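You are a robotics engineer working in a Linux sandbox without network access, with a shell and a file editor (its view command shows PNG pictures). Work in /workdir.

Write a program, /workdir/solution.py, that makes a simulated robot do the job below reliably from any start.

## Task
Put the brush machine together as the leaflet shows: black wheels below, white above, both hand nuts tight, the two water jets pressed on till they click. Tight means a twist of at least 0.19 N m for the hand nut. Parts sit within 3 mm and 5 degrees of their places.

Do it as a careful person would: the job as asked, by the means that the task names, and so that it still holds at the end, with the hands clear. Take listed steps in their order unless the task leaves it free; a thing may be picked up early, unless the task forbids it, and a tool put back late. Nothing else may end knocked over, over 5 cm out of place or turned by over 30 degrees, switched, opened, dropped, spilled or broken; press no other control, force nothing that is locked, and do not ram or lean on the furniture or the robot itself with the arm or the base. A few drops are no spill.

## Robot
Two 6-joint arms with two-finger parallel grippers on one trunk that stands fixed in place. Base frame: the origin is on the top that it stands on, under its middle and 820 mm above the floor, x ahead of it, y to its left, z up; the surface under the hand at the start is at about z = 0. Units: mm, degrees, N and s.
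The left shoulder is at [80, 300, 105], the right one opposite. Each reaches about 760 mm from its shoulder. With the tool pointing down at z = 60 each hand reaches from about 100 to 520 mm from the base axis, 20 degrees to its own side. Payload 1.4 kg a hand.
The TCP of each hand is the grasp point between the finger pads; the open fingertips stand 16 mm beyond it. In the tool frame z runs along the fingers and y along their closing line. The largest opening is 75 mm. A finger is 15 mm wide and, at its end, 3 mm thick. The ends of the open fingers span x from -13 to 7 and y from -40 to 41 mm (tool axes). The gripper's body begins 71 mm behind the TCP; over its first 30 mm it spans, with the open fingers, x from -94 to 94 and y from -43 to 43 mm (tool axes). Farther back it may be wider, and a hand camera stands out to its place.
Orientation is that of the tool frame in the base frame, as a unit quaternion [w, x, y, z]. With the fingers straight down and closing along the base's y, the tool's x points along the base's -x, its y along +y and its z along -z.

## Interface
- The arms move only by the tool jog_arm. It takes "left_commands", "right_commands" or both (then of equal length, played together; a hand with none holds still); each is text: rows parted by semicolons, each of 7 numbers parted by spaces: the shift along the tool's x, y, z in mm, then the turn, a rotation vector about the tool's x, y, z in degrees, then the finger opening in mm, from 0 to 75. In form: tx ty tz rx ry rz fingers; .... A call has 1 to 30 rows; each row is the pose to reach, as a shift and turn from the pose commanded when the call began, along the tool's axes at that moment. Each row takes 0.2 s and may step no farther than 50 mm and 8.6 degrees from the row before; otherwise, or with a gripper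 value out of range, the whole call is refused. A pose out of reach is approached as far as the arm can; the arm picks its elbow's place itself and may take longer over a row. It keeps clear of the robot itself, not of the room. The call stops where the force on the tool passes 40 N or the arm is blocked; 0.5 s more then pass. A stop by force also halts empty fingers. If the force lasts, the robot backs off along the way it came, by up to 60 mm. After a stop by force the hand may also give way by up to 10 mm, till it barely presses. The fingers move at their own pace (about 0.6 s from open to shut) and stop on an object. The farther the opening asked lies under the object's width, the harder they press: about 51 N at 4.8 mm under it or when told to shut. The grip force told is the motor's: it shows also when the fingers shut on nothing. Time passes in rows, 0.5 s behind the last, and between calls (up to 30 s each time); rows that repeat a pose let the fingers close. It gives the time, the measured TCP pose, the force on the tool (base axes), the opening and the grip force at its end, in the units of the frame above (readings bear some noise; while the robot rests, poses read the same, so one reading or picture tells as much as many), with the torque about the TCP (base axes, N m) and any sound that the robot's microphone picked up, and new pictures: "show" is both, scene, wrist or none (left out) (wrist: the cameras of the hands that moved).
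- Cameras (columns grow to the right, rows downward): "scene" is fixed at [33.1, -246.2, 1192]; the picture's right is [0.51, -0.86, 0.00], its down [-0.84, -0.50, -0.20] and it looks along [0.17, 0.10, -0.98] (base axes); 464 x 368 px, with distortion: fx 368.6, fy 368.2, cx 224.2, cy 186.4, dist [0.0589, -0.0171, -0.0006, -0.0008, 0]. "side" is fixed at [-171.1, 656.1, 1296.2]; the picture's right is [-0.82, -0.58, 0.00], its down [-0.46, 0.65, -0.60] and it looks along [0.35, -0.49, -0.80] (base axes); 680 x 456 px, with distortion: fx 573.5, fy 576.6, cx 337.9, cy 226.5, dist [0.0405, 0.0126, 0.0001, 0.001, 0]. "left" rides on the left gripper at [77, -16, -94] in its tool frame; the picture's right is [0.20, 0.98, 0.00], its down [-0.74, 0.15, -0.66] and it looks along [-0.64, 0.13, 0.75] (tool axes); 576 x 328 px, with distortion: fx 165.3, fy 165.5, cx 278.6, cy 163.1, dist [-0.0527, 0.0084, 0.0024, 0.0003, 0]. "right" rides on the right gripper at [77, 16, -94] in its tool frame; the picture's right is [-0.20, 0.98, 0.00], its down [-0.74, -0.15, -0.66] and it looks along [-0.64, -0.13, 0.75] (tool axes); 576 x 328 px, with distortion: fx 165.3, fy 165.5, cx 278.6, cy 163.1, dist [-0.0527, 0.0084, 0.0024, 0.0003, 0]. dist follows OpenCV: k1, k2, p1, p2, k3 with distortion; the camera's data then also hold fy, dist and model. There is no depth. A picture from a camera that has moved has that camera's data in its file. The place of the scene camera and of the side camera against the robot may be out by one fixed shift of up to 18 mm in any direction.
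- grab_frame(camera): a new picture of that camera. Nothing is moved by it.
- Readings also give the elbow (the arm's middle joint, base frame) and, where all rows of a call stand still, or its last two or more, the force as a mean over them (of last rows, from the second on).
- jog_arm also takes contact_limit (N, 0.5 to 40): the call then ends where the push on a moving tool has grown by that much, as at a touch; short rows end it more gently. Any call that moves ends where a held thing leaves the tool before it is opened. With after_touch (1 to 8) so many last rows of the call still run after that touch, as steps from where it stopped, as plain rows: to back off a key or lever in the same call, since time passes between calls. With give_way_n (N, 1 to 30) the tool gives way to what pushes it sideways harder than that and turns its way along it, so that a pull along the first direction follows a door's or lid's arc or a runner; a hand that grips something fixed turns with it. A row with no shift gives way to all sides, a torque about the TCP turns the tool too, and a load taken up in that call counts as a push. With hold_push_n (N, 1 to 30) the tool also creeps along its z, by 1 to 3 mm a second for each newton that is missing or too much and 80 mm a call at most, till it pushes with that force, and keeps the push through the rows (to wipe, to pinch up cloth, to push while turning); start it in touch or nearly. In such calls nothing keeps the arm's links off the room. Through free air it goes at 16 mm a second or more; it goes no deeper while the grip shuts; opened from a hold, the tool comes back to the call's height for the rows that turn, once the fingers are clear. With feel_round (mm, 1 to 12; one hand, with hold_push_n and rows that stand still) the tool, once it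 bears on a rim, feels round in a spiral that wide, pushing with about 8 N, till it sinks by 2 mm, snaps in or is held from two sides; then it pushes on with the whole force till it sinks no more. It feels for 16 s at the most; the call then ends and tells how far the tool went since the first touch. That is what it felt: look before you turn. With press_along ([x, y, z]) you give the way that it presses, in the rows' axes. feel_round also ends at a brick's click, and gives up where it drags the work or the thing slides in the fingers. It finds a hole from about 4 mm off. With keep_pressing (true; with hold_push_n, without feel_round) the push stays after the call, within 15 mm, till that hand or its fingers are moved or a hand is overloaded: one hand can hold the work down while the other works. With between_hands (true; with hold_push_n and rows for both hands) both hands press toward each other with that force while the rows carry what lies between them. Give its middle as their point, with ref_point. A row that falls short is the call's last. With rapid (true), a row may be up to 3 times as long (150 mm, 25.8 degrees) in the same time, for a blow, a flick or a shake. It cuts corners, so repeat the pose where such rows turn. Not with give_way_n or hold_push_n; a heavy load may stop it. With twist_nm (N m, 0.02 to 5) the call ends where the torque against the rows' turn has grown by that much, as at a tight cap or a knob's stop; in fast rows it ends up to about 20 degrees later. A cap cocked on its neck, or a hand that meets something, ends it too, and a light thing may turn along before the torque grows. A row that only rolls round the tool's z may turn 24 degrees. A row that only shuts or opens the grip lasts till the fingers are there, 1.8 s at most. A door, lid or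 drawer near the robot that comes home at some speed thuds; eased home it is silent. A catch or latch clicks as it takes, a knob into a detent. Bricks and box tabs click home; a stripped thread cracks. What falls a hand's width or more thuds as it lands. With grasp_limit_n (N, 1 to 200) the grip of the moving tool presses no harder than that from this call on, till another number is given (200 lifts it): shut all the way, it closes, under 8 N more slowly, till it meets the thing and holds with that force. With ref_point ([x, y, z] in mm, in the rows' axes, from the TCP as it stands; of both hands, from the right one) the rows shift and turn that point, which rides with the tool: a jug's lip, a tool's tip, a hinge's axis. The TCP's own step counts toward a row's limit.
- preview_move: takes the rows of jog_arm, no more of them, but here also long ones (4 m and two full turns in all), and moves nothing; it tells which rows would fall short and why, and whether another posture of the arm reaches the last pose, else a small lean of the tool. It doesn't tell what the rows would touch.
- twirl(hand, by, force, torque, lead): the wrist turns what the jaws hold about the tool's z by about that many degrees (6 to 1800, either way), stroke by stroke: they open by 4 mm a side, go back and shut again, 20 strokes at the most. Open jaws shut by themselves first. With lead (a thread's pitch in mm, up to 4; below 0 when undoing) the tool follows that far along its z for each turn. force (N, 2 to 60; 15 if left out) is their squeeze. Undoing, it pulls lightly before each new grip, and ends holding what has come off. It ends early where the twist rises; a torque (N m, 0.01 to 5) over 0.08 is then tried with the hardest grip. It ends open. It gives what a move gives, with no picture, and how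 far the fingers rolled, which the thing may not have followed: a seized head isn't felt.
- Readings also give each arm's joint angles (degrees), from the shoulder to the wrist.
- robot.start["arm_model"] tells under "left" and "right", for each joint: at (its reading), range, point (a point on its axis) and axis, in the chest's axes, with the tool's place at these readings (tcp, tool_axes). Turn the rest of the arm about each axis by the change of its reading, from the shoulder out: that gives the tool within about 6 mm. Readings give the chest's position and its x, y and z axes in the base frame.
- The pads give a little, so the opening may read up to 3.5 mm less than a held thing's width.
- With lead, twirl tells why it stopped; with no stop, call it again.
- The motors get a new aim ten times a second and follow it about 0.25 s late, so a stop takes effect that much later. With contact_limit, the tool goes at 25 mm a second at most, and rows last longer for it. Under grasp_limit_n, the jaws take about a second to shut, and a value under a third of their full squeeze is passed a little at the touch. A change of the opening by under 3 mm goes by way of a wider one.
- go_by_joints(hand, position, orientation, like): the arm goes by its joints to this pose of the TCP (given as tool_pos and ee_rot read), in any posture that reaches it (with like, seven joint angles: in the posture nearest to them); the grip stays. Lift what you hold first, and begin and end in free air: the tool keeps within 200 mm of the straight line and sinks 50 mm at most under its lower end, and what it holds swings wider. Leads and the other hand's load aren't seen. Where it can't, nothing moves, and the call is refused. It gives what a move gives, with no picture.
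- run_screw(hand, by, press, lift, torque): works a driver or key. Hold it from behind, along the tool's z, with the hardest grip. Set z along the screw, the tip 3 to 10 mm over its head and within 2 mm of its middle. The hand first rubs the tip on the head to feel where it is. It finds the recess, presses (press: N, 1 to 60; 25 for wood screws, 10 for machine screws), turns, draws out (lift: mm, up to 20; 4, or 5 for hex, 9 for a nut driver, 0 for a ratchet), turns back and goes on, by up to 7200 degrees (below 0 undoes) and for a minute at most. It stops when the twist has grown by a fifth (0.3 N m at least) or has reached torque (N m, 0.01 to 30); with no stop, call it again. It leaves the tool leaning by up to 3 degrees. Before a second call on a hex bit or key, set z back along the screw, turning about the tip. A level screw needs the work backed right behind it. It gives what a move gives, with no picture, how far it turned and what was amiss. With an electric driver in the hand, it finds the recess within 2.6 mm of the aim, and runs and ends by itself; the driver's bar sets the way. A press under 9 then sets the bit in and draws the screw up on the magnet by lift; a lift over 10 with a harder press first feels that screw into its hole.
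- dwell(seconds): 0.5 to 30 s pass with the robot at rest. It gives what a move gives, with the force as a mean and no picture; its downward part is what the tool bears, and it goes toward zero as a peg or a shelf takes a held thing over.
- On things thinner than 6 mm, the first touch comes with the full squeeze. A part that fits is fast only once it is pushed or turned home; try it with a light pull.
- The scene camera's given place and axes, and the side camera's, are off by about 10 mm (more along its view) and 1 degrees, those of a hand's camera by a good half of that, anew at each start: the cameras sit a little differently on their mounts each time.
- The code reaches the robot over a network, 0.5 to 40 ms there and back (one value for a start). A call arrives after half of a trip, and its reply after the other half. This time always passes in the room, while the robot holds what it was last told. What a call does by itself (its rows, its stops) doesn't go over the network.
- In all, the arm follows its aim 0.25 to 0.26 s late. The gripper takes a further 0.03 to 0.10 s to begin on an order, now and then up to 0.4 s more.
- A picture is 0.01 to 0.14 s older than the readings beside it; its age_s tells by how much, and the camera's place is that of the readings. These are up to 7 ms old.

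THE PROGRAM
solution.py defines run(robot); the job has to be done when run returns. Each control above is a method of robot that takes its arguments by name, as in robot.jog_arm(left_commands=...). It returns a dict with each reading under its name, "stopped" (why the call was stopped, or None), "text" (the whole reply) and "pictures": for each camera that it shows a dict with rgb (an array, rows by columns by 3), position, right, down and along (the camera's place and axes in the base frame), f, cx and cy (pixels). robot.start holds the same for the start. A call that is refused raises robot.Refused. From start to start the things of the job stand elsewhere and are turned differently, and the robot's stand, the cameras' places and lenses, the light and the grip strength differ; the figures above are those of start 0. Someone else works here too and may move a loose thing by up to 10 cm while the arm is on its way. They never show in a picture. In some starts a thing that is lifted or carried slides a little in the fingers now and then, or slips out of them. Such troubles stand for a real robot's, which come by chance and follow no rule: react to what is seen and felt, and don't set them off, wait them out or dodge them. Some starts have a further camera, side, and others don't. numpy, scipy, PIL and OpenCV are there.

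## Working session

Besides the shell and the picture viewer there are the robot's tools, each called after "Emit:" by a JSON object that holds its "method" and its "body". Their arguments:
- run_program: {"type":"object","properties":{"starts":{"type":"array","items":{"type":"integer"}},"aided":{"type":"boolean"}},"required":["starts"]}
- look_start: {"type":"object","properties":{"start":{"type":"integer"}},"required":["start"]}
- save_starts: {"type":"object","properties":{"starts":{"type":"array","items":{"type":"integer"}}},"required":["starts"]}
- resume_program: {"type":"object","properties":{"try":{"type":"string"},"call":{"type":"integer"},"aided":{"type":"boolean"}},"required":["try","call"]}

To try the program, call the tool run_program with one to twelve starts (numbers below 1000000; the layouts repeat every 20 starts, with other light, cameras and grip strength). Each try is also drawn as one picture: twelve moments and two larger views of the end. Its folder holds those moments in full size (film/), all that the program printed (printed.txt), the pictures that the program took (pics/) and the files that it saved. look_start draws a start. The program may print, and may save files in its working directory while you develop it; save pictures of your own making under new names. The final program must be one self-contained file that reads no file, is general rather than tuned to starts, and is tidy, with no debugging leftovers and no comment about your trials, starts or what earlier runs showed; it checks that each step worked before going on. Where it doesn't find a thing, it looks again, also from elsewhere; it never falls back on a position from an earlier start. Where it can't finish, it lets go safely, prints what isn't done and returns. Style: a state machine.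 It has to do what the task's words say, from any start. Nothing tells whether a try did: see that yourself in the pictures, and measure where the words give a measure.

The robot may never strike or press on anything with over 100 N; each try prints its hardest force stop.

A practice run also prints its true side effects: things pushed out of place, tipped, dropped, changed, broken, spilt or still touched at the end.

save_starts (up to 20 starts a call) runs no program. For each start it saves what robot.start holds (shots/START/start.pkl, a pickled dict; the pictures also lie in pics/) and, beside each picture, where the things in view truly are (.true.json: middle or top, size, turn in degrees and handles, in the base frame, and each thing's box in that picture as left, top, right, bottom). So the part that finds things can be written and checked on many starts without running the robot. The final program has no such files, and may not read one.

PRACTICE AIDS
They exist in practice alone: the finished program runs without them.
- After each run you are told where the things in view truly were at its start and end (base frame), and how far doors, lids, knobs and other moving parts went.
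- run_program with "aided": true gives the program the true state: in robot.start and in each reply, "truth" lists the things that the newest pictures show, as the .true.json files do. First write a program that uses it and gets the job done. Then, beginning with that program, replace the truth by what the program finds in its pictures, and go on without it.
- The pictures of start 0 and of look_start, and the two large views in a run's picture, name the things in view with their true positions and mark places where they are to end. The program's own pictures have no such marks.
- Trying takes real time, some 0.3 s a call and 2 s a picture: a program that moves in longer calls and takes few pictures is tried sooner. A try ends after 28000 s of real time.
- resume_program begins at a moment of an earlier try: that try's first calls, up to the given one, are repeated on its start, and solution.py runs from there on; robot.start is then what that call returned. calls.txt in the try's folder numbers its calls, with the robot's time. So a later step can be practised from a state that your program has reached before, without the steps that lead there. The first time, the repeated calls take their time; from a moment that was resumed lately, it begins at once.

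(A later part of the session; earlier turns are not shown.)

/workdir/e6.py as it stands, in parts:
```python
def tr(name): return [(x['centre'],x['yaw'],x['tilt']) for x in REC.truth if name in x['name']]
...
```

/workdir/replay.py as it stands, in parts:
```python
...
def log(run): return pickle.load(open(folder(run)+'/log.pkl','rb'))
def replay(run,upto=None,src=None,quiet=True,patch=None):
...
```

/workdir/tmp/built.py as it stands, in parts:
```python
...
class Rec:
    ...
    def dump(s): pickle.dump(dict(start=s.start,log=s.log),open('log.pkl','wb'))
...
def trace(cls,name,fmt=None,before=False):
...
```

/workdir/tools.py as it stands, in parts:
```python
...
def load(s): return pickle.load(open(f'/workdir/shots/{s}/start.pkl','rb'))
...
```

```bash
cd /workdir && cat > tr.sh <<'EOF'
#!/bin/bash
# tr.sh run from to [filter-out]
awk -v a=${2:-0} -v b=${3:-99999} '($1+0>=a && $1+0<=b) || $1+0==0 && last {print; last=1; next} {last=0}' runs/$1/trace.txt | grep -vE "${4:-^$}" | sed -E 's/ +/ /g; s/\[ /[/g; s/\. / /g; s/\.\]/]/g' | cut -c1-${W:-200}
EOF
chmod +x tr.sh; ./tr.sh 007_start1 54 128
```

```text
56 101 look r watjet:0.80 watjet:0.92 blawhe:0.89 blawhe:0.77 sparin:0.93 sparin:0.96 splpan:0.68 | watjet[0.2 10.8 0 ]
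57 103 move [-3 -1.5 -1.3 -0.5 0.4 0.3] 
58 104 move [-0.1 2.9 -5.2 0.1 -0.1 0.1] 
59 106 move [-5.3 -10.3 -4.1 -2.1 1.2 -0.2] 
60 106 look r watjet:0.36 blawhe:0.69 sparin:0.76 sparin:1.00 splpan:0.76 | 
61 107 move [-0.5 1.4 3 0.6 -0 -0.1] 
62 108 move [-0.3 3.2 4.9 0.9 -0.3 -0.1] 
63 109 fingers 0 F[-4.3 -10.4 -1.2] w16.5
64 109 look r watjet:0.92 watjet:0.73 blawhe:0.78 sparin:0.77 sparin:0.97 splpan:0.76 | watjet[-0.3 8.5 -2.5]
65 111 move [3.4 8.2 14.2 2.7 -1.2 0.1] 
67 117 look r macbas:0.86 solbru:0.81 splgua:0.88 watjet:0.64 watjet:0.76 | watjet[4.8 7.3 -2.7] t0.5/1 macbas[6.1 8.2 -0.6] y0.8
68 118 move [-1 -0.3 -1 0 0.2 0.1] 
69 119 move [-0.7 0.3 -2.7 -0.2 0.3 0 ] 
70 120 move [-0.2 -0.3 -2.3 -0.2 0.2 -0.2] 
71 121 move [-0.9 -0 -1.7 -0.1 0.2 -0 ] 
72 121 look r macbas:0.85 solbru:0.89 splgua:0.94 watjet:0.54 watjet:0.84 | watjet[4.4 7.5 -2.4] macbas[6.1 8.2 -0.5] y0.8
73 122 move [-0.8 -0.9 -1.3 -0.2 0.1 0 ] 
74 123 move [-0.5 -0.7 -0.4 -0.1 0.1 0 ] 
75 124 move [-0.7 -0.4 -0.3 -0.1 -0 -0.1] 
76 125 move [0.9 -0 1.8 -0.1 -0.3 0 ] 
77 125 look r macbas:0.86 solbru:0.93 splgua:0.88 watjet:0.80 watjet:0.84 | watjet[4.1 7.1 -2.4] t0.3/1 macbas[6.2 8.2 -0.5] y0.8
78 128 move [0.4 0.1 5.6 0.1 -0.1 0.3] F[0 1.1 7.3] w16.5
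78 128 lower h4.0 short 5.6 off [0.5 0.1 9.6 0.1 -0.1 0.3] F[0 1.1 7.3] w16.5
79 128 look r macbas:0.87 solbru:0.94 splgua:0.97 watjet:0.64 watjet:0.84 | watjet[3.6 7.2 -1.9] macbas[6.2 8.2 -0.5] y0.7
80 129 move [-0.4 -0.3 0.6 -0.1 0.1 0.2] F[-1.1 -0.1 7.8] w16.5
80 129 lower h8.1 short 0.6 off [-0.5 -0.3 8.7 -0.1 0.1 0.2] F[-1.1 -0.1 7.8] w16.5
80 129 push 5 [([277.0, 265.0, 27.0], -87.0, 0), ([279.0, -134.0, 116.0], -106.0, 0)] set()
81 130 move [-1.9 -1.7 -8.6 -0.3 0.7 0.1] F[3.4 2.6 3.5] w16.5
81 130 lower h7.7 short -8.6 off [-2.2 -1.9 -0.9 -0.3 0.7 0.1] F[3.4 2.6 3.5] w16.5
81 130 push 10 [([277.0, 265.0, 27.0], -87.0, 0), ([278.0, -135.0, 106.0], -106.0, 0)] set()
82 131 move [-1.7 -0.1 -0.1 -0 0.3 0.3] F[3.5 1.7 3.7] w16.5
82 131 lower h-0.4 short -0.2 off [-1.8 -0.1 -0.6 -0 0.3 0.3] F[3.5 1.7 3.7] w16.5
83 131 look r macbas:0.88 solbru:0.94 splgua:1.00 watjet:0.80 watjet:0.82 | watjet[3.9 6.8 -1.7] macbas[6.2 8.2 -0.5] y0.8
84 132 move [-0.8 -0.8 1 0 0.3 -0.1] F[-5.2 -3.5 -5.8] w16.5
84 132 lower h0.3 short 1.0 off [-0.9 -0.8 1.3 0 0.3 -0.1] F[-5.2 -3.5 -5.8] w16.5
84 132 pull [([277.0, 265.0, 27.0], -87.0, 0), ([279.0, -134.0, 108.0], -106.0, 0)]
85 133 move [-1.8 -0.2 -1.4 -0.1 0.3 0.1] F[1.9 0 3.6] w16.5
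85 133 lower h0.8 short -1.4 off [-1.9 -0.2 -0.6 -0.1 0.3 0.1] F[1.9 0 3.6] w16.5
86 134 fingers 34 F[0.3 0.5 1.4] w33.2
87 136 move [-0.3 -0.6 -1 0 0.1 0.1] 
88 138 move [0.1 2.1 1.1 0.1 -0.7 0.3] 
89 138 look r macbas:0.90 solbru:0.57 cladis:0.11 whiwhe:0.28 splgua:0.95 watjet:1.00 | macbas[6.2 8.2 -0.5] y0.7
90 145 > pick left water jet 
92 149 look l macbas:0.88 watjet:1.00 blawhe:0.88 blawhe:0.77 sparin:0.93 sparin:0.95 splpan:0.68 | watjet[-1.2 9.5 -0 ] macbas[6.2 8.4 -0.5] y0.7
93 150 move [-0.5 0.7 -0.2 -0 -0.2 0.2] 
94 153 move [-2.3 -1.6 -2.1 0.1 0.4 -0.2] 
95 153 look l macbas:0.89 watjet:0.86 blawhe:0.59 blawhe:0.76 sparin:0.98 sparin:0.98 splpan:0.80 | macbas[6.2 8.3 -0.5] y0.7
96 154 move [0.8 0.3 -0.4 -0.1 0.1 0.1] 
97 155 fingers 0 F[-0.4 1.6 4.3] w16.7
98 155 look l macbas:0.87 watjet:0.82 blawhe:0.74 blawhe:0.80 sparin:0.98 sparin:0.98 splpan:0.72 | watjet[-0.5 9.4 0 ] macbas[6.3 8.3 -0.5] y0.7
99 157 move [1.4 -1.1 0.4 -0.2 -0.4 -0.5] 
102 165 look l macbas:0.73 hannut:0.32 splgua:1.00 watjet:0.59 watjet:0.96 | watjet[6.1 6.7 -1.9] t0.8/2 macbas[6.2 8.3 -0.5] y0.7
103 167 move [-0.4 2.2 -4.1 0.6 0.2 0 ] 
104 168 move [1.3 1.7 2.2 0.2 0.1 0.3] 
105 168 move [0.9 -0.5 1.3 -0.2 -0.1 0.2] 
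106 169 move [0.2 1.1 -2.8 0.3 0.1 -0 ] 
107 169 look l macbas:0.75 hannut:0.54 watjet:0.59 watjet:0.84 | watjet[6.5 6.4 -1.7] t0.2/1 macbas[6.2 8.3 -0.5] y0.7
108 171 move [1.6 1.5 -2.3 0.3 -0.1 0.3] 
109 172 move [1.8 -0.9 6.4 -0.5 -0.5 0.1] 
110 172 move [1.2 -0.6 6 -0.5 -0.4 0.2] 
111 173 move [0.6 -0.5 1.3 -0.2 -0.3 0.1] 
112 173 look l macbas:0.76 hannut:0.53 watjet:0.59 watjet:0.91 | watjet[7.4 6.8 -1.5] t0.6/1 macbas[6.2 8.3 -0.5] y0.7
113 174 move [1.5 -0.5 1.9 -0.5 -0.2 0.2] 
114 175 move [0.9 1.8 -1 0.4 0 0.2] 
115 177 move [2.6 -2.5 5.8 -0.9 -0.6 0.2] 
116 178 move [1.6 -1 3.8 -0.5 -0.2 0.2] 
117 178 look l macbas:0.86 hannut:0.80 watjet:0.59 watjet:0.91 | watjet[6.3 7.3 -0.6] t0.9/1 macbas[6.3 8.3 -0.5] y0.7
118 180 !! None {'heard': 'snap'}
118 180 move [0.3 -0.2 -4.7 0.3 0.2 -0.1] F[2 -4 1.9] w16.8
118 180 lower h4.0 short -4.8 off [0.2 -0.1 -0.8 0.3 0.2 -0.1] F[2 -4 1.9] w16.8
119 180 retrace MOVED watjet
119 180 look l macbas:0.85 hannut:0.94 watjet:0.62 watjet:0.83 | watjet[7.7 5.2 -9.5] t0.6/1 macbas[6.3 8.3 -0.5] y0.7
120 182 move [0.5 -1.4 -0.3 -0.3 -0 -0.1] F[3 -5.7 10.2] w16.8
120 182 lower h-10.6 short -0.3 off [0.5 -1.5 -10.9 -0.3 -0 -0.1] F[3 -5.7 10.2] w16.8
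120 182 push 5 [([278.0, -198.0, 105.0], -155.0, 1), ([278.0, -135.0, 106.0], -106.0, 0)] {"left joints allow a turn about the tool's z of"}
121 183 move [0.7 -1.6 0 -0.4 -0.3 -0.1] F[0.1 -1.2 -0.6] w16.8
121 183 lower h-10.4 short 0.1 off [0.8 -1.8 -10.3 -0.4 -0.3 -0.1] F[0.1 -1.2 -0.6] w16.8
122 183 look l macbas:0.85 hannut:0.87 watjet:0.68 watjet:0.84 | watjet[7.7 5.3 -9.3] t1.2/1 macbas[6.3 8.2 -0.5] y0.7
123 184 move [1.1 -1.8 -0.8 -1.1 -0.4 0 ] F[-3.9 7.9 -5.2] w16.8
123 184 lower h-8.4 short -0.6 off [1.3 -2.3 -9 -1.1 -0.4 0 ] F[-3.9 7.9 -5.2] w16.8
123 184 pull [([278.0, -198.0, 105.0], -155.0, 0), ([278.0, -135.0, 106.0], -106.0, 0)]
124 185 move [0.4 -2 -0.6 -0.6 -0.3 -0.2] F[-3.5 9.4 -2.2] w16.8
124 185 lower h-9.5 short -0.6 off [0.5 -2.3 -10.1 -0.6 -0.3 -0.2] F[-3.5 9.4 -2.2] w16.8
125 187 fingers 34 F[0.5 -0.4 0.4] w33.8
126 189 move [-1.5 2.7 -8.1 1.2 0.4 0.1] 
127 191 move [-3.1 2.3 -14.1 2 1 -0.1] 
128 191 look l macbas:0.86 watjet:0.96 watjet:1.00 | macbas[6.3 8.2 -0.5] y0.7
128 191 cpu 21
```

```bash
cd /workdir && ./tr.sh 007_start3 54 154 ' look | fingers ' | head -70
```

```text
56 97 move [-0.5 0.1 -1.7 0.6 0.2 -0.1] 
57 98 move [0.6 -0.6 3.1 -0.3 0 0 ] 
59 100 move [1.5 -0.1 -0.9 -0.2 0.1 0.2] 
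60 101 move [0.3 0.4 -1.1 0.1 0.1 0.1] 
63 104 move [1.3 -0.7 2.2 -0.2 -0.1 0.1] 
63 104 range -20 85
67 113 move [2.1 -0.4 -3 -0.2 0.5 -0.3] 
68 114 move [-0.3 -1.9 -0.6 0 0.2 -0.3] 
69 115 move [0.2 -1.4 -0.4 0 0.2 -0.2] 
70 116 move [1.2 -0.6 0.1 0.2 -0.1 -0.2] 
72 117 move [2.1 -0.8 1 0.1 -0.4 -0.3] 
73 118 move [1.4 -1.1 0.2 0.1 -0.3 -0.1] 
74 119 move [0.4 -1.4 -0.3 -0.1 -0 -0.2] 
75 120 move [2.2 -0.4 1.2 0.1 -0.1 -0.2] 
77 121 move [1 -0.4 0.4 0.2 -0 0.1] 
78 122 move [-0.6 -0.5 0.9 0 -0.2 -0 ] 
79 123 move [-0.4 -1 0.6 0 0 -0.2] 
80 124 move [1.1 0.1 1.1 0.2 -0.4 0 ] 
82 126 move [0.4 -2.2 0.4 -0.1 0.2 -0.4] F[4.2 2.9 4.7] w33.5
82 126 lower h20.0 short 0.3 off [0.4 -2.2 20.3 -0.1 0.2 -0.4] F[4.2 2.9 4.7] w33.5
83 126 [([355.0, -91.0, 223.0], 2.0, 0), ([267.0, -556.0, 23.0], -90.0, 0)]
84 127 move [-1.4 -1.2 5 0.3 -0.5 -0.2] F[3.3 0.2 6.4] w33.5
84 127 lower h15.0 short 5.0 off [-1.2 -1.2 20 0.3 -0.5 -0.2] F[3.3 0.2 6.4] w33.5
85 127 [([354.0, -91.0, 222.0], 2.0, 0), ([267.0, -556.0, 23.0], -90.0, 0)]
86 133 stroke 0 h 11.0 [-1.3 -0.8 -9.2 -0.9 1.8 0.6] F[-2.5 -5.6 -3.6] w33.5 [0.26, 0.04, 0.1] [([354.0, -91.0, 213.0], -57.0, 0), ([267.0, -556.0, 23.0], -90.0, 0)]
89 138 back [-1.6 -1 -1 0 0.1 -0.2] [([354.0, -91.0, 213.0], -57.0, 0), ([267.0, -556.0, 23.0], -90.0, 0)]
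91 139 regrip [0.4 -0.1 0 0 0.3 0.1]
92 144 stroke 1 h 10.5 [-1.2 -0.5 -0.8 -0.3 0.5 0.6] F[-1.7 -4.2 -0.5] w33.7 [0.09, -0.05, 0.17] [([354.0, -91.0, 213.0], -117.0, 0), ([267.0, -556.0, 23.0], -90.0, 0)]
94 146 move [-1.9 0.4 -0.7 -0.1 0.2 0.2] F[-6.4 -4.3 -10.9] w33.7
94 146 lower h12.3 short -0.8 off [-2 0.4 11.5 -0.1 0.2 0.2] F[-6.4 -4.3 -10.9] w33.7
94 146 pull [([354.0, -91.0, 213.0], -117.0, 0), ([267.0, -556.0, 23.0], -90.0, 0)]
95 147 move [-2.1 0.3 0.7 -0.2 0.2 0.2] F[0.9 3.4 7.3] w33.7
95 147 lower h10.5 short 0.7 off [-2.1 0.3 11.2 -0.2 0.2 0.2] F[0.9 3.4 7.3] w33.7
97 152 back [-3.1 1.7 -1.4 -0 0.6 -0.2] [([354.0, -91.0, 213.0], -117.0, 0), ([267.0, -556.0, 23.0], -90.0, 0)]
99 154 regrip [0.7 0 -0.3 -0.1 0.5 0.2]
100 158 stroke 2 h 9.8 [0.4 -0.4 -1.2 -0.2 0.4 0.9] F[-2.8 -3.6 0.3] w33.7 [-0.02, 0.05, 0.11] [([354.0, -91.0, 213.0], -176.0, 0), ([267.0, -556.0, 23.0], -90.0, 0)]
102 163 back [-1.6 0.8 -1 -0.1 -0 0 ] [([354.0, -91.0, 213.0], -176.0, 0), ([267.0, -556.0, 23.0], -90.0, 0)]
104 165 regrip [0.9 0.2 -0.8 -0.3 0.5 0.4]
105 169 stroke 3 h 9.6 [0.4 -0.5 -1.5 -0.3 0.4 1 ] F[-1.4 -3 -0.4] w34.0 [-0.18, 0.44, 0.12] [([354.0, -91.0, 213.0], 124.0, 0), ([267.0, -556.0, 23.0], -90.0, 0)]
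107 175 back [-0.6 0.7 -1 -0.2 0.3 -0.4] [([354.0, -91.0, 213.0], 124.0, 0), ([267.0, -556.0, 23.0], -90.0, 0)]
109 176 regrip [1.3 0.2 -0.8 -0.3 0.5 0.3]
110 180 stroke 4 h 9.1 [1 -0.4 -1.8 -0.3 0 0.4] F[-1 -4.5 0.9] w34.1 [0.13, 0.03, 0.13] [([354.0, -91.0, 212.0], 64.0, 0), ([267.0, -556.0, 23.0], -90.0, 0)]
113 186 back [-0.7 0.1 -2.5 -0.2 0.2 -0.2] [([354.0, -91.0, 212.0], 64.0, 0), ([267.0, -556.0, 23.0], -90.0, 0)]
115 187 regrip [1.2 0.2 -1.6 -0.3 0.4 0.4]
116 192 stroke 5 h 9.0 [0.4 -0 -2.4 -0.4 0.1 0.9] F[-0.4 -4.2 -0.1] w33.8 [-0.17, 0.46, 0.12] [([354.0, -91.0, 212.0], 4.0, 0), ([267.0, -556.0, 23.0], -90.0, 0)]
118 197 back [-1.8 1.1 -1.1 -0.1 -0 -0.1] [([354.0, -91.0, 212.0], 4.0, 0), ([267.0, -556.0, 23.0], -90.0, 0)]
120 198 regrip [1.2 0.2 -1.3 -0.3 0.4 0.3]
121 203 stroke 6 h 9.0 [0.4 -0 -2.1 -0.2 0.2 0.7] F[-1.6 -4.2 0.5] w34.0 [-0.09, 0.41, 0.12] [([354.0, -91.0, 212.0], -56.0, 0), ([267.0, -556.0, 23.0], -90.0, 0)]
123 208 back [-2.2 1.4 -2.8 -0 0.3 -0.2] [([354.0, -91.0, 212.0], -56.0, 0), ([267.0, -556.0, 23.0], -90.0, 0)]
125 210 regrip [0.8 0.3 -2.4 -0.3 0 0.3]
126 215 stroke 7 h 8.2 [0.1 -0.3 -3.1 -0.7 0.1 0.5] F[-2.6 -3.8 -0.3] w34.0 [-0.11, 0.2, 0.1] [([354.0, -91.0, 212.0], -116.0, 0), ([267.0, -556.0, 23.0], -90.0, 0)]
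128 220 back [-2.4 1.9 -0.6 -0 0.1 -0 ] [([354.0, -91.0, 212.0], -116.0, 0), ([267.0, -556.0, 23.0], -90.0, 0)]
130 222 regrip [1.8 0.3 -0.8 -0.3 0.5 0.3]
131 226 stroke 8 h 8.2 [1.4 -0.3 -1.9 -0.2 0 0.5] F[-1.8 -3.6 0.1] w34.0 [0.03, 0.07, 0.13] [([354.0, -91.0, 211.0], -176.0, 0), ([267.0, -556.0, 23.0], -90.0, 0)]
134 232 back [-2.6 2.6 -0.8 -0.2 0.3 -0 ] [([354.0, -91.0, 211.0], -176.0, 0), ([267.0, -556.0, 23.0], -90.0, 0)]
136 233 regrip [2.1 0.3 -0.6 -0.5 0.5 0.6]
137 237 stroke 9 h 8.4 [0.9 0 -1.4 -0.4 0.2 0.5] F[-2.5 -4.3 0.7] w33.9 [0.01, 0.01, 0.12] [([354.0, -91.0, 211.0], 124.0, 0), ([267.0, -556.0, 23.0], -90.0, 0)]
139 243 back [-1.6 0.6 -1.9 0.1 0.2 -0.2] [([354.0, -91.0, 211.0], 124.0, 0), ([267.0, -556.0, 23.0], -90.0, 0)]
141 244 regrip [1.6 0.2 -1 -0.5 0 0.6]
142 249 stroke 10 h 7.9 [0.5 -0.3 -1.8 -0.3 0.1 0.9] F[-1.3 -3.5 -0.1] w34.1 [-0.18, 0.48, 0.14] [([354.0, -91.0, 211.0], 64.0, 0), ([267.0, -556.0, 23.0], -90.0, 0)]
144 254 back [-1.5 2.4 -1.4 -0 0.4 -0.1] [([354.0, -91.0, 211.0], 64.0, 0), ([267.0, -556.0, 23.0], -90.0, 0)]
146 256 regrip [2.1 0.3 -1.1 -0.6 0 0.6]
147 261 stroke 11 h 7.1 [1.7 -0.1 -2.2 -0.2 -0.1 0.4] F[-1.7 -5.1 -0.4] w33.8 [0.07, 0.16, 0.09] [([354.0, -91.0, 211.0], 4.0, 0), ([267.0, -557.0, 23.0], -90.0, 0)]
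149 266 back [-0.8 -0.3 -1 0.1 0.2 -0.1] [([354.0, -91.0, 211.0], 4.0, 0), ([267.0, -557.0, 23.0], -90.0, 0)]
151 268 regrip [1.5 0.2 -1.2 -0.6 -0.3 0.5]
153 270 move [-1.2 -0.1 -2.9 -0.3 0.4 -0 ] 
154 270 cpu 20
```

```bash
cd /workdir && cat > fr4.py <<'EOF'
from replay import *
import pickle
out={}
for run in sys.argv[1:]:
    rec=[]
    def patch(G):
        old=G['Arm'].follow
        def follow(a,path,*x,**k):
            q0=a.angles.copy(); a0=a.aim.copy(); l0=a.lags.copy(); r=old(a,path,*x,**k)
            rec.append(dict(n=len(G['REC'].log),side=a.side,q0=q0,a0=a0,path=np.array(path),q1=a.angles.copy(),a1=a.aim.copy(),l0=l0,k=k,held=a.held.kind.name if a.held else None)); return r
        G['Arm'].follow=follow
    replay(run,patch=patch); pickle.dump(rec,open(f'tmp/fr_{run}.pkl','wb'))
EOF
python3 fr4.py 007_start1 007_start3; cat > fr5.py <<'EOF'
import pickle,numpy as np,sys
np.set_printoptions(linewidth=200,formatter={'float':'{:5.2f}'.format})
for r in pickle.load(open(f'tmp/fr_{sys.argv[1]}.pkl','rb')):
    if int(sys.argv[2])<=r['n']<=int(sys.argv[3]):
        s=slice(0,5)
        print(r['n'],r['side'][0],len(r['path']),'want',np.clip(r['path'][-1]-r['q0'],-9,9)[s],'miss',(r['q1']-r['path'][-1])[s],'lag',(r['a1']-r['q1'])[s])
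EOF
python3 fr5.py 007_start1 55 77;  python3 fr5.py 007_start1 101 118; python3 fr5.py 007_start3 66 80
```

```text
55 r 30 want [ 9.00  9.00 -9.00  1.93  9.00] miss [ 0.94  0.22 -2.44  0.30  0.06] lag [-0.43  0.62  1.60  0.13 -0.22]
57 r 3 want [-1.28  1.85 -0.16  0.22 -0.13] miss [ 0.04 -0.40  0.97  0.07 -0.29] lag [-0.49  1.02 -0.97  0.06 -0.66]
58 r 1 want [-0.04  0.35 -0.87 -0.12  0.29] miss [ 0.01  0.72 -0.15 -0.67  0.14] lag [-0.45  0.31 -0.83 -0.15  0.61]
59 r 7 want [ 0.05 -6.84  9.00 -9.00 -0.11] miss [ 0.02 -0.95  2.12  1.18 -0.25] lag [-0.03  0.21 -1.29 -1.32 -0.41]
61 r 2 want [-0.13  0.65 -0.95 -1.93  0.20] miss [-0.07 -0.50  0.45 -0.56  0.00] lag [-0.42  0.81 -1.27 -0.76  0.60]
62 r 1 want [ 0.08  0.51 -0.47  0.58  0.00] miss [ 0.10 -0.23 -0.43 -0.22  0.07] lag [-0.10  1.03 -0.84  0.27  0.08]
65 r 4 want [-0.04  3.05 -9.00  9.00 -0.10] miss [-0.08  0.16 -2.70 -0.31 -0.04] lag [-0.29  0.72  1.77  0.42 -0.34]
66 r 25 want [-9.00 -9.00  9.00 -9.00 -5.20] miss [ 0.17  0.68 -0.98  0.06  0.49] lag [-0.58 -0.76  0.88 -0.98 -0.85]
68 r 2 want [-0.11 -0.69  3.18 -2.20 -0.40] miss [-0.17 -0.09  0.24 -0.05 -0.31] lag [-0.41 -0.67  0.65 -0.94 -0.54]
69 r 1 want [ 0.16  0.10 -0.25  0.05  0.28] miss [ 0.12  0.26  0.31 -0.16  0.16] lag [-0.12  0.53 -0.40  0.58  0.46]
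70 r 1 want [-0.12 -0.26 -0.31  0.16 -0.17] miss [-0.08  0.13  0.30 -0.16  0.06] lag [-0.33 -0.80 -0.71  0.74 -0.60]
71 r 1 want [ 0.08 -0.13 -0.31  0.16 -0.06] miss [ 0.07  0.04  0.25 -0.03 -0.04] lag [-0.07 -0.84 -0.96  0.77 -0.56]
73 r 1 want [-0.03  0.13 -0.38  0.01  0.01] miss [-0.07 -0.07  0.29 -0.02  0.07] lag [-0.21  0.60 -1.25  0.11 -0.04]
74 r 1 want [ 0.06  0.07 -0.29  0.02 -0.08] miss [-0.02 -0.02  0.06  0.14 -0.07] lag [ 0.02  0.63 -1.31  0.14 -0.49]
75 r 1 want [ 0.02  0.02 -0.06 -0.13  0.07] miss [ 0.02 -0.13  0.16 -0.05  0.19] lag [-0.11  0.38 -1.47 -0.89  0.26]
76 r 1 want [-0.03  0.14 -0.16  0.05 -0.20] miss [-0.06  0.02 -0.36  0.21  0.10] lag [-0.19  0.60 -1.11  0.56 -0.58]
101 l 30 want [ 9.00  9.00 -9.00  9.00 -9.00] miss [-0.18 -1.59  1.75 -0.73  0.35] lag [ 0.40  1.86 -2.98  1.59  0.15]
103 l 3 want [ 0.51  1.05  1.43 -1.81  0.01] miss [ 0.05 -0.10  0.94 -0.19  0.08] lag [ 0.35  1.45 -0.27 -0.83  0.43]
104 l 1 want [-0.06  0.09 -0.91  0.17 -0.10] miss [-0.25  0.13 -0.75  0.87 -0.01] lag [-0.15  1.22 -1.33  0.72 -0.52]
105 l 1 want [ 0.25 -0.14  0.76 -0.87  0.00] miss [ 0.04 -0.05 -0.15 -0.12  0.15] lag [ 0.31 -0.58  0.05 -0.70  0.20]
106 l 1 want [-0.05  0.04  0.16  0.12 -0.16] miss [-0.08  0.05  0.46 -0.09 -0.12] lag [-0.05  1.06 -0.40  0.81 -0.41]
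108 l 1 want [ 0.20  0.10 -0.68  0.35  0.21] miss [-0.07 -0.02  0.52 -0.20  0.27] lag [ 0.38  1.24 -1.86  1.02  0.87]
109 l 1 want [ 0.07  0.03 -0.53  0.21 -0.28] miss [ 0.01  0.08 -1.32  0.61  0.15] lag [ 0.37  0.76 -0.54  0.41 -0.55]
110 l 1 want [-0.02 -0.07  1.29 -0.60 -0.17] miss [-0.04 -0.15 -0.94  0.39  0.12] lag [ 0.04 -0.43  0.84 -1.09 -0.67]
111 l 1 want [ 0.03  0.15  0.93 -0.39 -0.13] miss [ 0.08  0.01 -0.19 -0.07  0.12] lag [ 0.21  1.23  1.03 -1.02 -0.80]
113 l 1 want [ 0.03  0.19 -0.15  0.44 -0.08] miss [-0.03 -0.27  0.25 -0.48 -0.06] lag [ 0.28  1.50 -0.79  0.89 -0.74]
114 l 1 want [ 0.03  0.27 -0.24  0.48  0.05] miss [-0.04  0.01  0.11  0.25  0.22] lag [ 0.31  1.33 -0.90  0.64  0.65]
115 l 1 want [ 0.03 -0.02 -0.11 -0.26 -0.24] miss [-0.02 -0.03 -0.86 -0.24  0.08] lag [ 0.29  0.14 -0.04 -0.79 -0.82]
116 l 1 want [ 0.01  0.02  0.87  0.23 -0.09] miss [-0.04  0.03 -0.66  0.14 -0.04] lag [ 0.19  0.76  1.69  0.50 -0.77]
118 l 9 want [ 0.10 -0.59  4.81 -3.51  0.02] miss [ 0.02  0.19  0.62 -0.56 -0.08] lag [ 0.35 -0.62  1.07 -0.22  0.31]
67 r 2 want [ 0.03 -0.83  4.27 -3.19 -0.02] miss [-0.09  0.60 -0.10  0.01 -0.06] lag [ 0.26 -1.41  0.88 -1.05 -0.39]
68 r 1 want [ 0.10 -0.61  0.12 -0.01  0.08] miss [-0.12 -0.20  0.32  0.02 -0.09] lag [ 0.42 -1.20  0.56 -0.35  0.10]
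69 r 1 want [ 0.13  0.21 -0.33 -0.02  0.09] miss [-0.07 -0.04  0.12  0.04 -0.07] lag [ 0.50  0.86 -1.46 -0.57  0.17]
70 r 1 want [ 0.07  0.04 -0.12 -0.04  0.07] miss [-0.04 -0.04  0.11 -0.30 -0.06] lag [ 0.53  0.66 -1.58 -0.53  0.23]
72 r 1 want [-0.02  0.20 -0.28  0.47 -0.03] miss [-0.17 -0.00 -0.11 -0.25  0.03] lag [ 0.10  0.86 -1.47  0.83 -0.49]
73 r 1 want [ 0.17 -0.00  0.12  0.25 -0.03] miss [-0.05 -0.07  0.10 -0.18 -0.06] lag [ 0.58 -0.15  0.46  1.00 -0.40]
74 r 1 want [ 0.05  0.06 -0.09  0.17  0.05] miss [ 0.00 -0.09  0.15  0.01  0.10] lag [ 0.55  0.95 -1.62  0.99  0.13]
75 r 1 want [ 0.00  0.09 -0.16 -0.00 -0.10] miss [-0.11  0.36 -0.64  0.15 -0.09] lag [ 0.23  0.59 -0.98 -0.22 -0.53]
77 r 1 want [ 0.08 -0.40  0.75 -0.19  0.10] miss [-0.04  0.09 -0.16 -0.02 -0.26] lag [ 0.62 -1.29  0.63 -1.03  0.39]
78 r 1 want [ 0.04 -0.09  0.16  0.03  0.26] miss [ 0.17 -0.28  0.13  0.03  0.09] lag [ 0.36 -1.00  0.50  0.51  0.30]
79 r 1 want [-0.16  0.28 -0.13 -0.03 -0.09] miss [-0.20 -0.14  0.02  0.07 -0.02] lag [-0.15  0.73 -0.99 -0.68 -0.51]
80 r 1 want [ 0.20  0.14 -0.01 -0.07  0.02] miss [ 0.09 -0.10  0.01 -0.36 -0.07] lag [ 0.52  0.83 -0.48 -0.67  0.10]
```

```bash
cd /workdir && cat > fr6.py <<'EOF'
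import pickle,numpy as np,sys
from replay import log
np.set_printoptions(linewidth=200,formatter={'float':'{:6.2f}'.format})
L=log(sys.argv[1])['log']
for r in pickle.load(open(f'tmp/fr_{sys.argv[1]}.pkl','rb')):
    if int(sys.argv[2])<=r['n']<=int(sys.argv[3]):
        e=L[r['n']-1][2]; q=np.delete(e[r['side']+'_joint angles'],2)
        print(r['n'],'read',q[1:4],'mine-read',(r['q1']-q)[1:4],'aim',r['a1'][1:4],'lag',(r['a1']-r['q1'])[1:4],{k:v for k,v in e.items() if 'allow' in k or 'short' in k})
EOF
python3 fr6.py 007_start1 55 66;  python3 fr6.py 007_start1 101 127; python3 -c "
from replay import *
L=log('007_start1')['log']; print(L[54][2].keys()); print(L[54][2]['right_tool_pos'],L[54][2]['right_ee_rot'])"; sed -n '55,66p' runs/007_start1/calls.txt
```

```text
55 read [ 62.50  18.50  71.10] mine-read [ -0.67   1.28  -0.66] aim [ 62.45  21.38  70.57] lag [  0.62   1.60   0.13] {"right joints allow a turn about the tool's z of": [120.0, -120.0]}
57 read [ 63.60  20.00  71.10] mine-read [ -0.45   0.90  -0.47] aim [ 64.18  19.93  70.69] lag [  1.02  -0.97   0.06] {"right joints allow a turn about the tool's z of": [120.0, -120.0]}
58 read [ 65.00  18.20  70.70] mine-read [ -0.78   1.68  -0.85] aim [ 64.53  19.06  69.70] lag [  0.31  -0.83  -0.15] {"right joints allow a turn about the tool's z of": [120.0, -120.0]}
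59 read [ 56.60  42.60  57.30] mine-read [ -0.17   0.28  -0.21] aim [ 56.64  41.58  55.77] lag [  0.21  -1.29  -1.32] {"right joints allow a turn about the tool's z of": [120.0, -120.0]}
61 read [ 56.90  41.80  54.70] mine-read [ -0.32   0.65  -0.34] aim [ 57.39  41.18  53.59] lag [  0.81  -1.27  -0.76] {"right joints allow a turn about the tool's z of": [120.0, -120.0]}
62 read [ 56.90  41.50  54.80] mine-read [ -0.04   0.06  -0.08] aim [ 57.90  40.72  54.99] lag [  1.03  -0.84   0.27] {"right joints allow a turn about the tool's z of": [120.0, -120.0]}
65 read [ 60.40  25.20  64.30] mine-read [ -0.32   0.62  -0.28] aim [ 60.80  27.59  64.45] lag [  0.72   1.77   0.42] {"right joints allow a turn about the tool's z of": [120.0, -120.0]}
66 read [-12.40 112.90  52.70] mine-read [  0.00  -0.05   0.08] aim [-13.16 113.73  51.80] lag [ -0.76   0.88  -0.98] {"right joints allow a turn about the tool's z of": [140.0, -110.0]}
101 read [ 41.30  46.60  56.50] mine-read [ -0.02   0.09  -0.15] aim [ 43.13  43.71  57.94] lag [  1.86  -2.98   1.59] {"left joints allow a turn about the tool's z of": [110.0, -120.0]}
103 read [ 42.20  49.10  54.30] mine-read [  0.01  -0.05   0.04] aim [ 43.66  48.78  53.51] lag [  1.45  -0.27  -0.83] {"left joints allow a turn about the tool's z of": [120.0, -120.0]}
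104 read [ 42.40  47.50  55.30] mine-read [  0.03  -0.11   0.08] aim [ 43.64  46.05  56.10] lag [  1.22  -1.33   0.72] {"left joints allow a turn about the tool's z of": [110.0, -120.0]}
105 read [ 42.20  48.10  54.30] mine-read [  0.04  -0.11   0.08] aim [ 41.67  48.05  53.68] lag [ -0.58   0.05  -0.70] {"left joints allow a turn about the tool's z of": [110.0, -120.0]}
106 read [ 42.20  48.80  54.30] mine-read [  0.14  -0.19   0.11] aim [ 43.40  48.21  55.22] lag [  1.06  -0.40   0.81] {"left joints allow a turn about the tool's z of": [110.0, -120.0]}
108 read [ 42.30  48.60  54.40] mine-read [ -0.05   0.18  -0.11] aim [ 43.49  46.92  55.31] lag [  1.24  -1.86   1.02] {"left joints allow a turn about the tool's z of": [110.0, -120.0]}
109 read [ 42.40  46.90  55.10] mine-read [ -0.04   0.03   0.00] aim [ 43.12  46.39  55.51] lag [  0.76  -0.54   0.41] {"left joints allow a turn about the tool's z of": [110.0, -120.0]}
110 read [ 42.30  47.00  55.00] mine-read [ -0.16   0.28  -0.11] aim [ 41.72  48.12  53.80] lag [ -0.43   0.84  -1.09] {"left joints allow a turn about the tool's z of": [120.0, -120.0]}
111 read [ 42.30  48.00  54.40] mine-read [  0.01   0.02   0.04] aim [ 43.53  49.05  53.42] lag [  1.23   1.03  -1.02] {"left joints allow a turn about the tool's z of": [110.0, -120.0]}
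113 read [ 42.40  47.90  54.40] mine-read [ -0.17   0.26  -0.19] aim [ 43.72  47.37  55.11] lag [  1.50  -0.79   0.89] {"left joints allow a turn about the tool's z of": [110.0, -120.0]}
114 read [ 42.60  47.80  55.10] mine-read [ -0.09   0.23  -0.15] aim [ 43.84  47.13  55.59] lag [  1.33  -0.90   0.64] {"left joints allow a turn about the tool's z of": [110.0, -120.0]}
115 read [ 42.50  46.90  54.50] mine-read [ -0.04   0.16  -0.05] aim [ 42.61  47.02  53.66] lag [  0.14  -0.04  -0.79] {"left joints allow a turn about the tool's z of": [120.0, -120.0]}
116 read [ 42.50  47.20  54.80] mine-read [  0.01   0.07   0.02] aim [ 43.28  48.96  55.32] lag [  0.76   1.69   0.50] {"left joints allow a turn about the tool's z of": [110.0, -120.0]}
118 read [ 42.00  52.90  50.60] mine-read [  0.04  -0.05   0.03] aim [ 41.42  53.92  50.40] lag [ -0.62   1.07  -0.22] {"left joints allow a turn about the tool's z of": [110.0, -120.0]}
120 read [ 42.10  53.10  50.70] mine-read [  0.07  -0.22   0.07] aim [ 44.38  55.37  54.36] lag [  2.21   2.49   3.59] {"left joints allow a turn about the tool's z of": [110.0, -120.0]}
121 read [ 42.00  52.90  50.60] mine-read [ -0.12   0.23  -0.18] aim [ 41.58  52.81  51.59] lag [ -0.30  -0.32   1.17] {"left joints allow a turn about the tool's z of": [120.0, -120.0]}
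123 read [ 42.10  52.70  50.60] mine-read [ -0.16   0.29  -0.15] aim [ 42.75  49.61  51.19] lag [  0.81  -3.38   0.74] {"left joints allow a turn about the tool's z of": [110.0, -120.0]}
124 read [ 42.50  52.10  51.30] mine-read [  0.05  -0.11   0.04] aim [ 44.18  50.98  53.08] lag [  1.64  -1.01   1.74] {"left joints allow a turn about the tool's z of": [110.0, -120.0]}
126 read [ 45.90  39.30  61.90] mine-read [ -0.20   0.32  -0.26] aim [ 47.32  37.91  62.67] lag [  1.62  -1.71   1.03] {"left joints allow a turn about the tool's z of": [110.0, -120.0]}
127 read [ 35.00  58.00  56.20] mine-read [ -0.08   0.21  -0.19] aim [ 33.65  59.10  55.17] lag [ -1.27   0.90  -0.84] {"left joints allow a turn about the tool's z of": [110.0, -120.0]}
dict_keys(['stopped', 'clock', 'left_tool_pos', 'left_ee_rot', 'left_ft_force', 'left_mean force', 'left_wrist_torque', 'left_grip_width', 'left_finger_force', 'left_joint angles', 'left_elbow', 'right_tool_pos', 'right_ee_rot', 'right_ft_force', 'right_mean force', 'right_wrist_torque', 'right_grip_width', 'right_finger_force', 'right_joint angles', 'right_elbow', "right joints allow a turn about the tool's z of", 'chest position', 'chest axes', 'truth', 'pictures'])
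[280.5, 215.0, 92.6] [0.226, -0.532, 0.81, 0.097]
55 101.2 s jog_arm
56 101.2 s grab_frame
57 102.6 s jog_arm
58 103.6 s jog_arm
59 106.0 s jog_arm
60 106.0 s grab_frame
61 107.2 s jog_arm
62 108.1 s jog_arm
63 109.3 s jog_arm
64 109.3 s grab_frame
65 111.2 s jog_arm
66 117.0 s jog_arm
```

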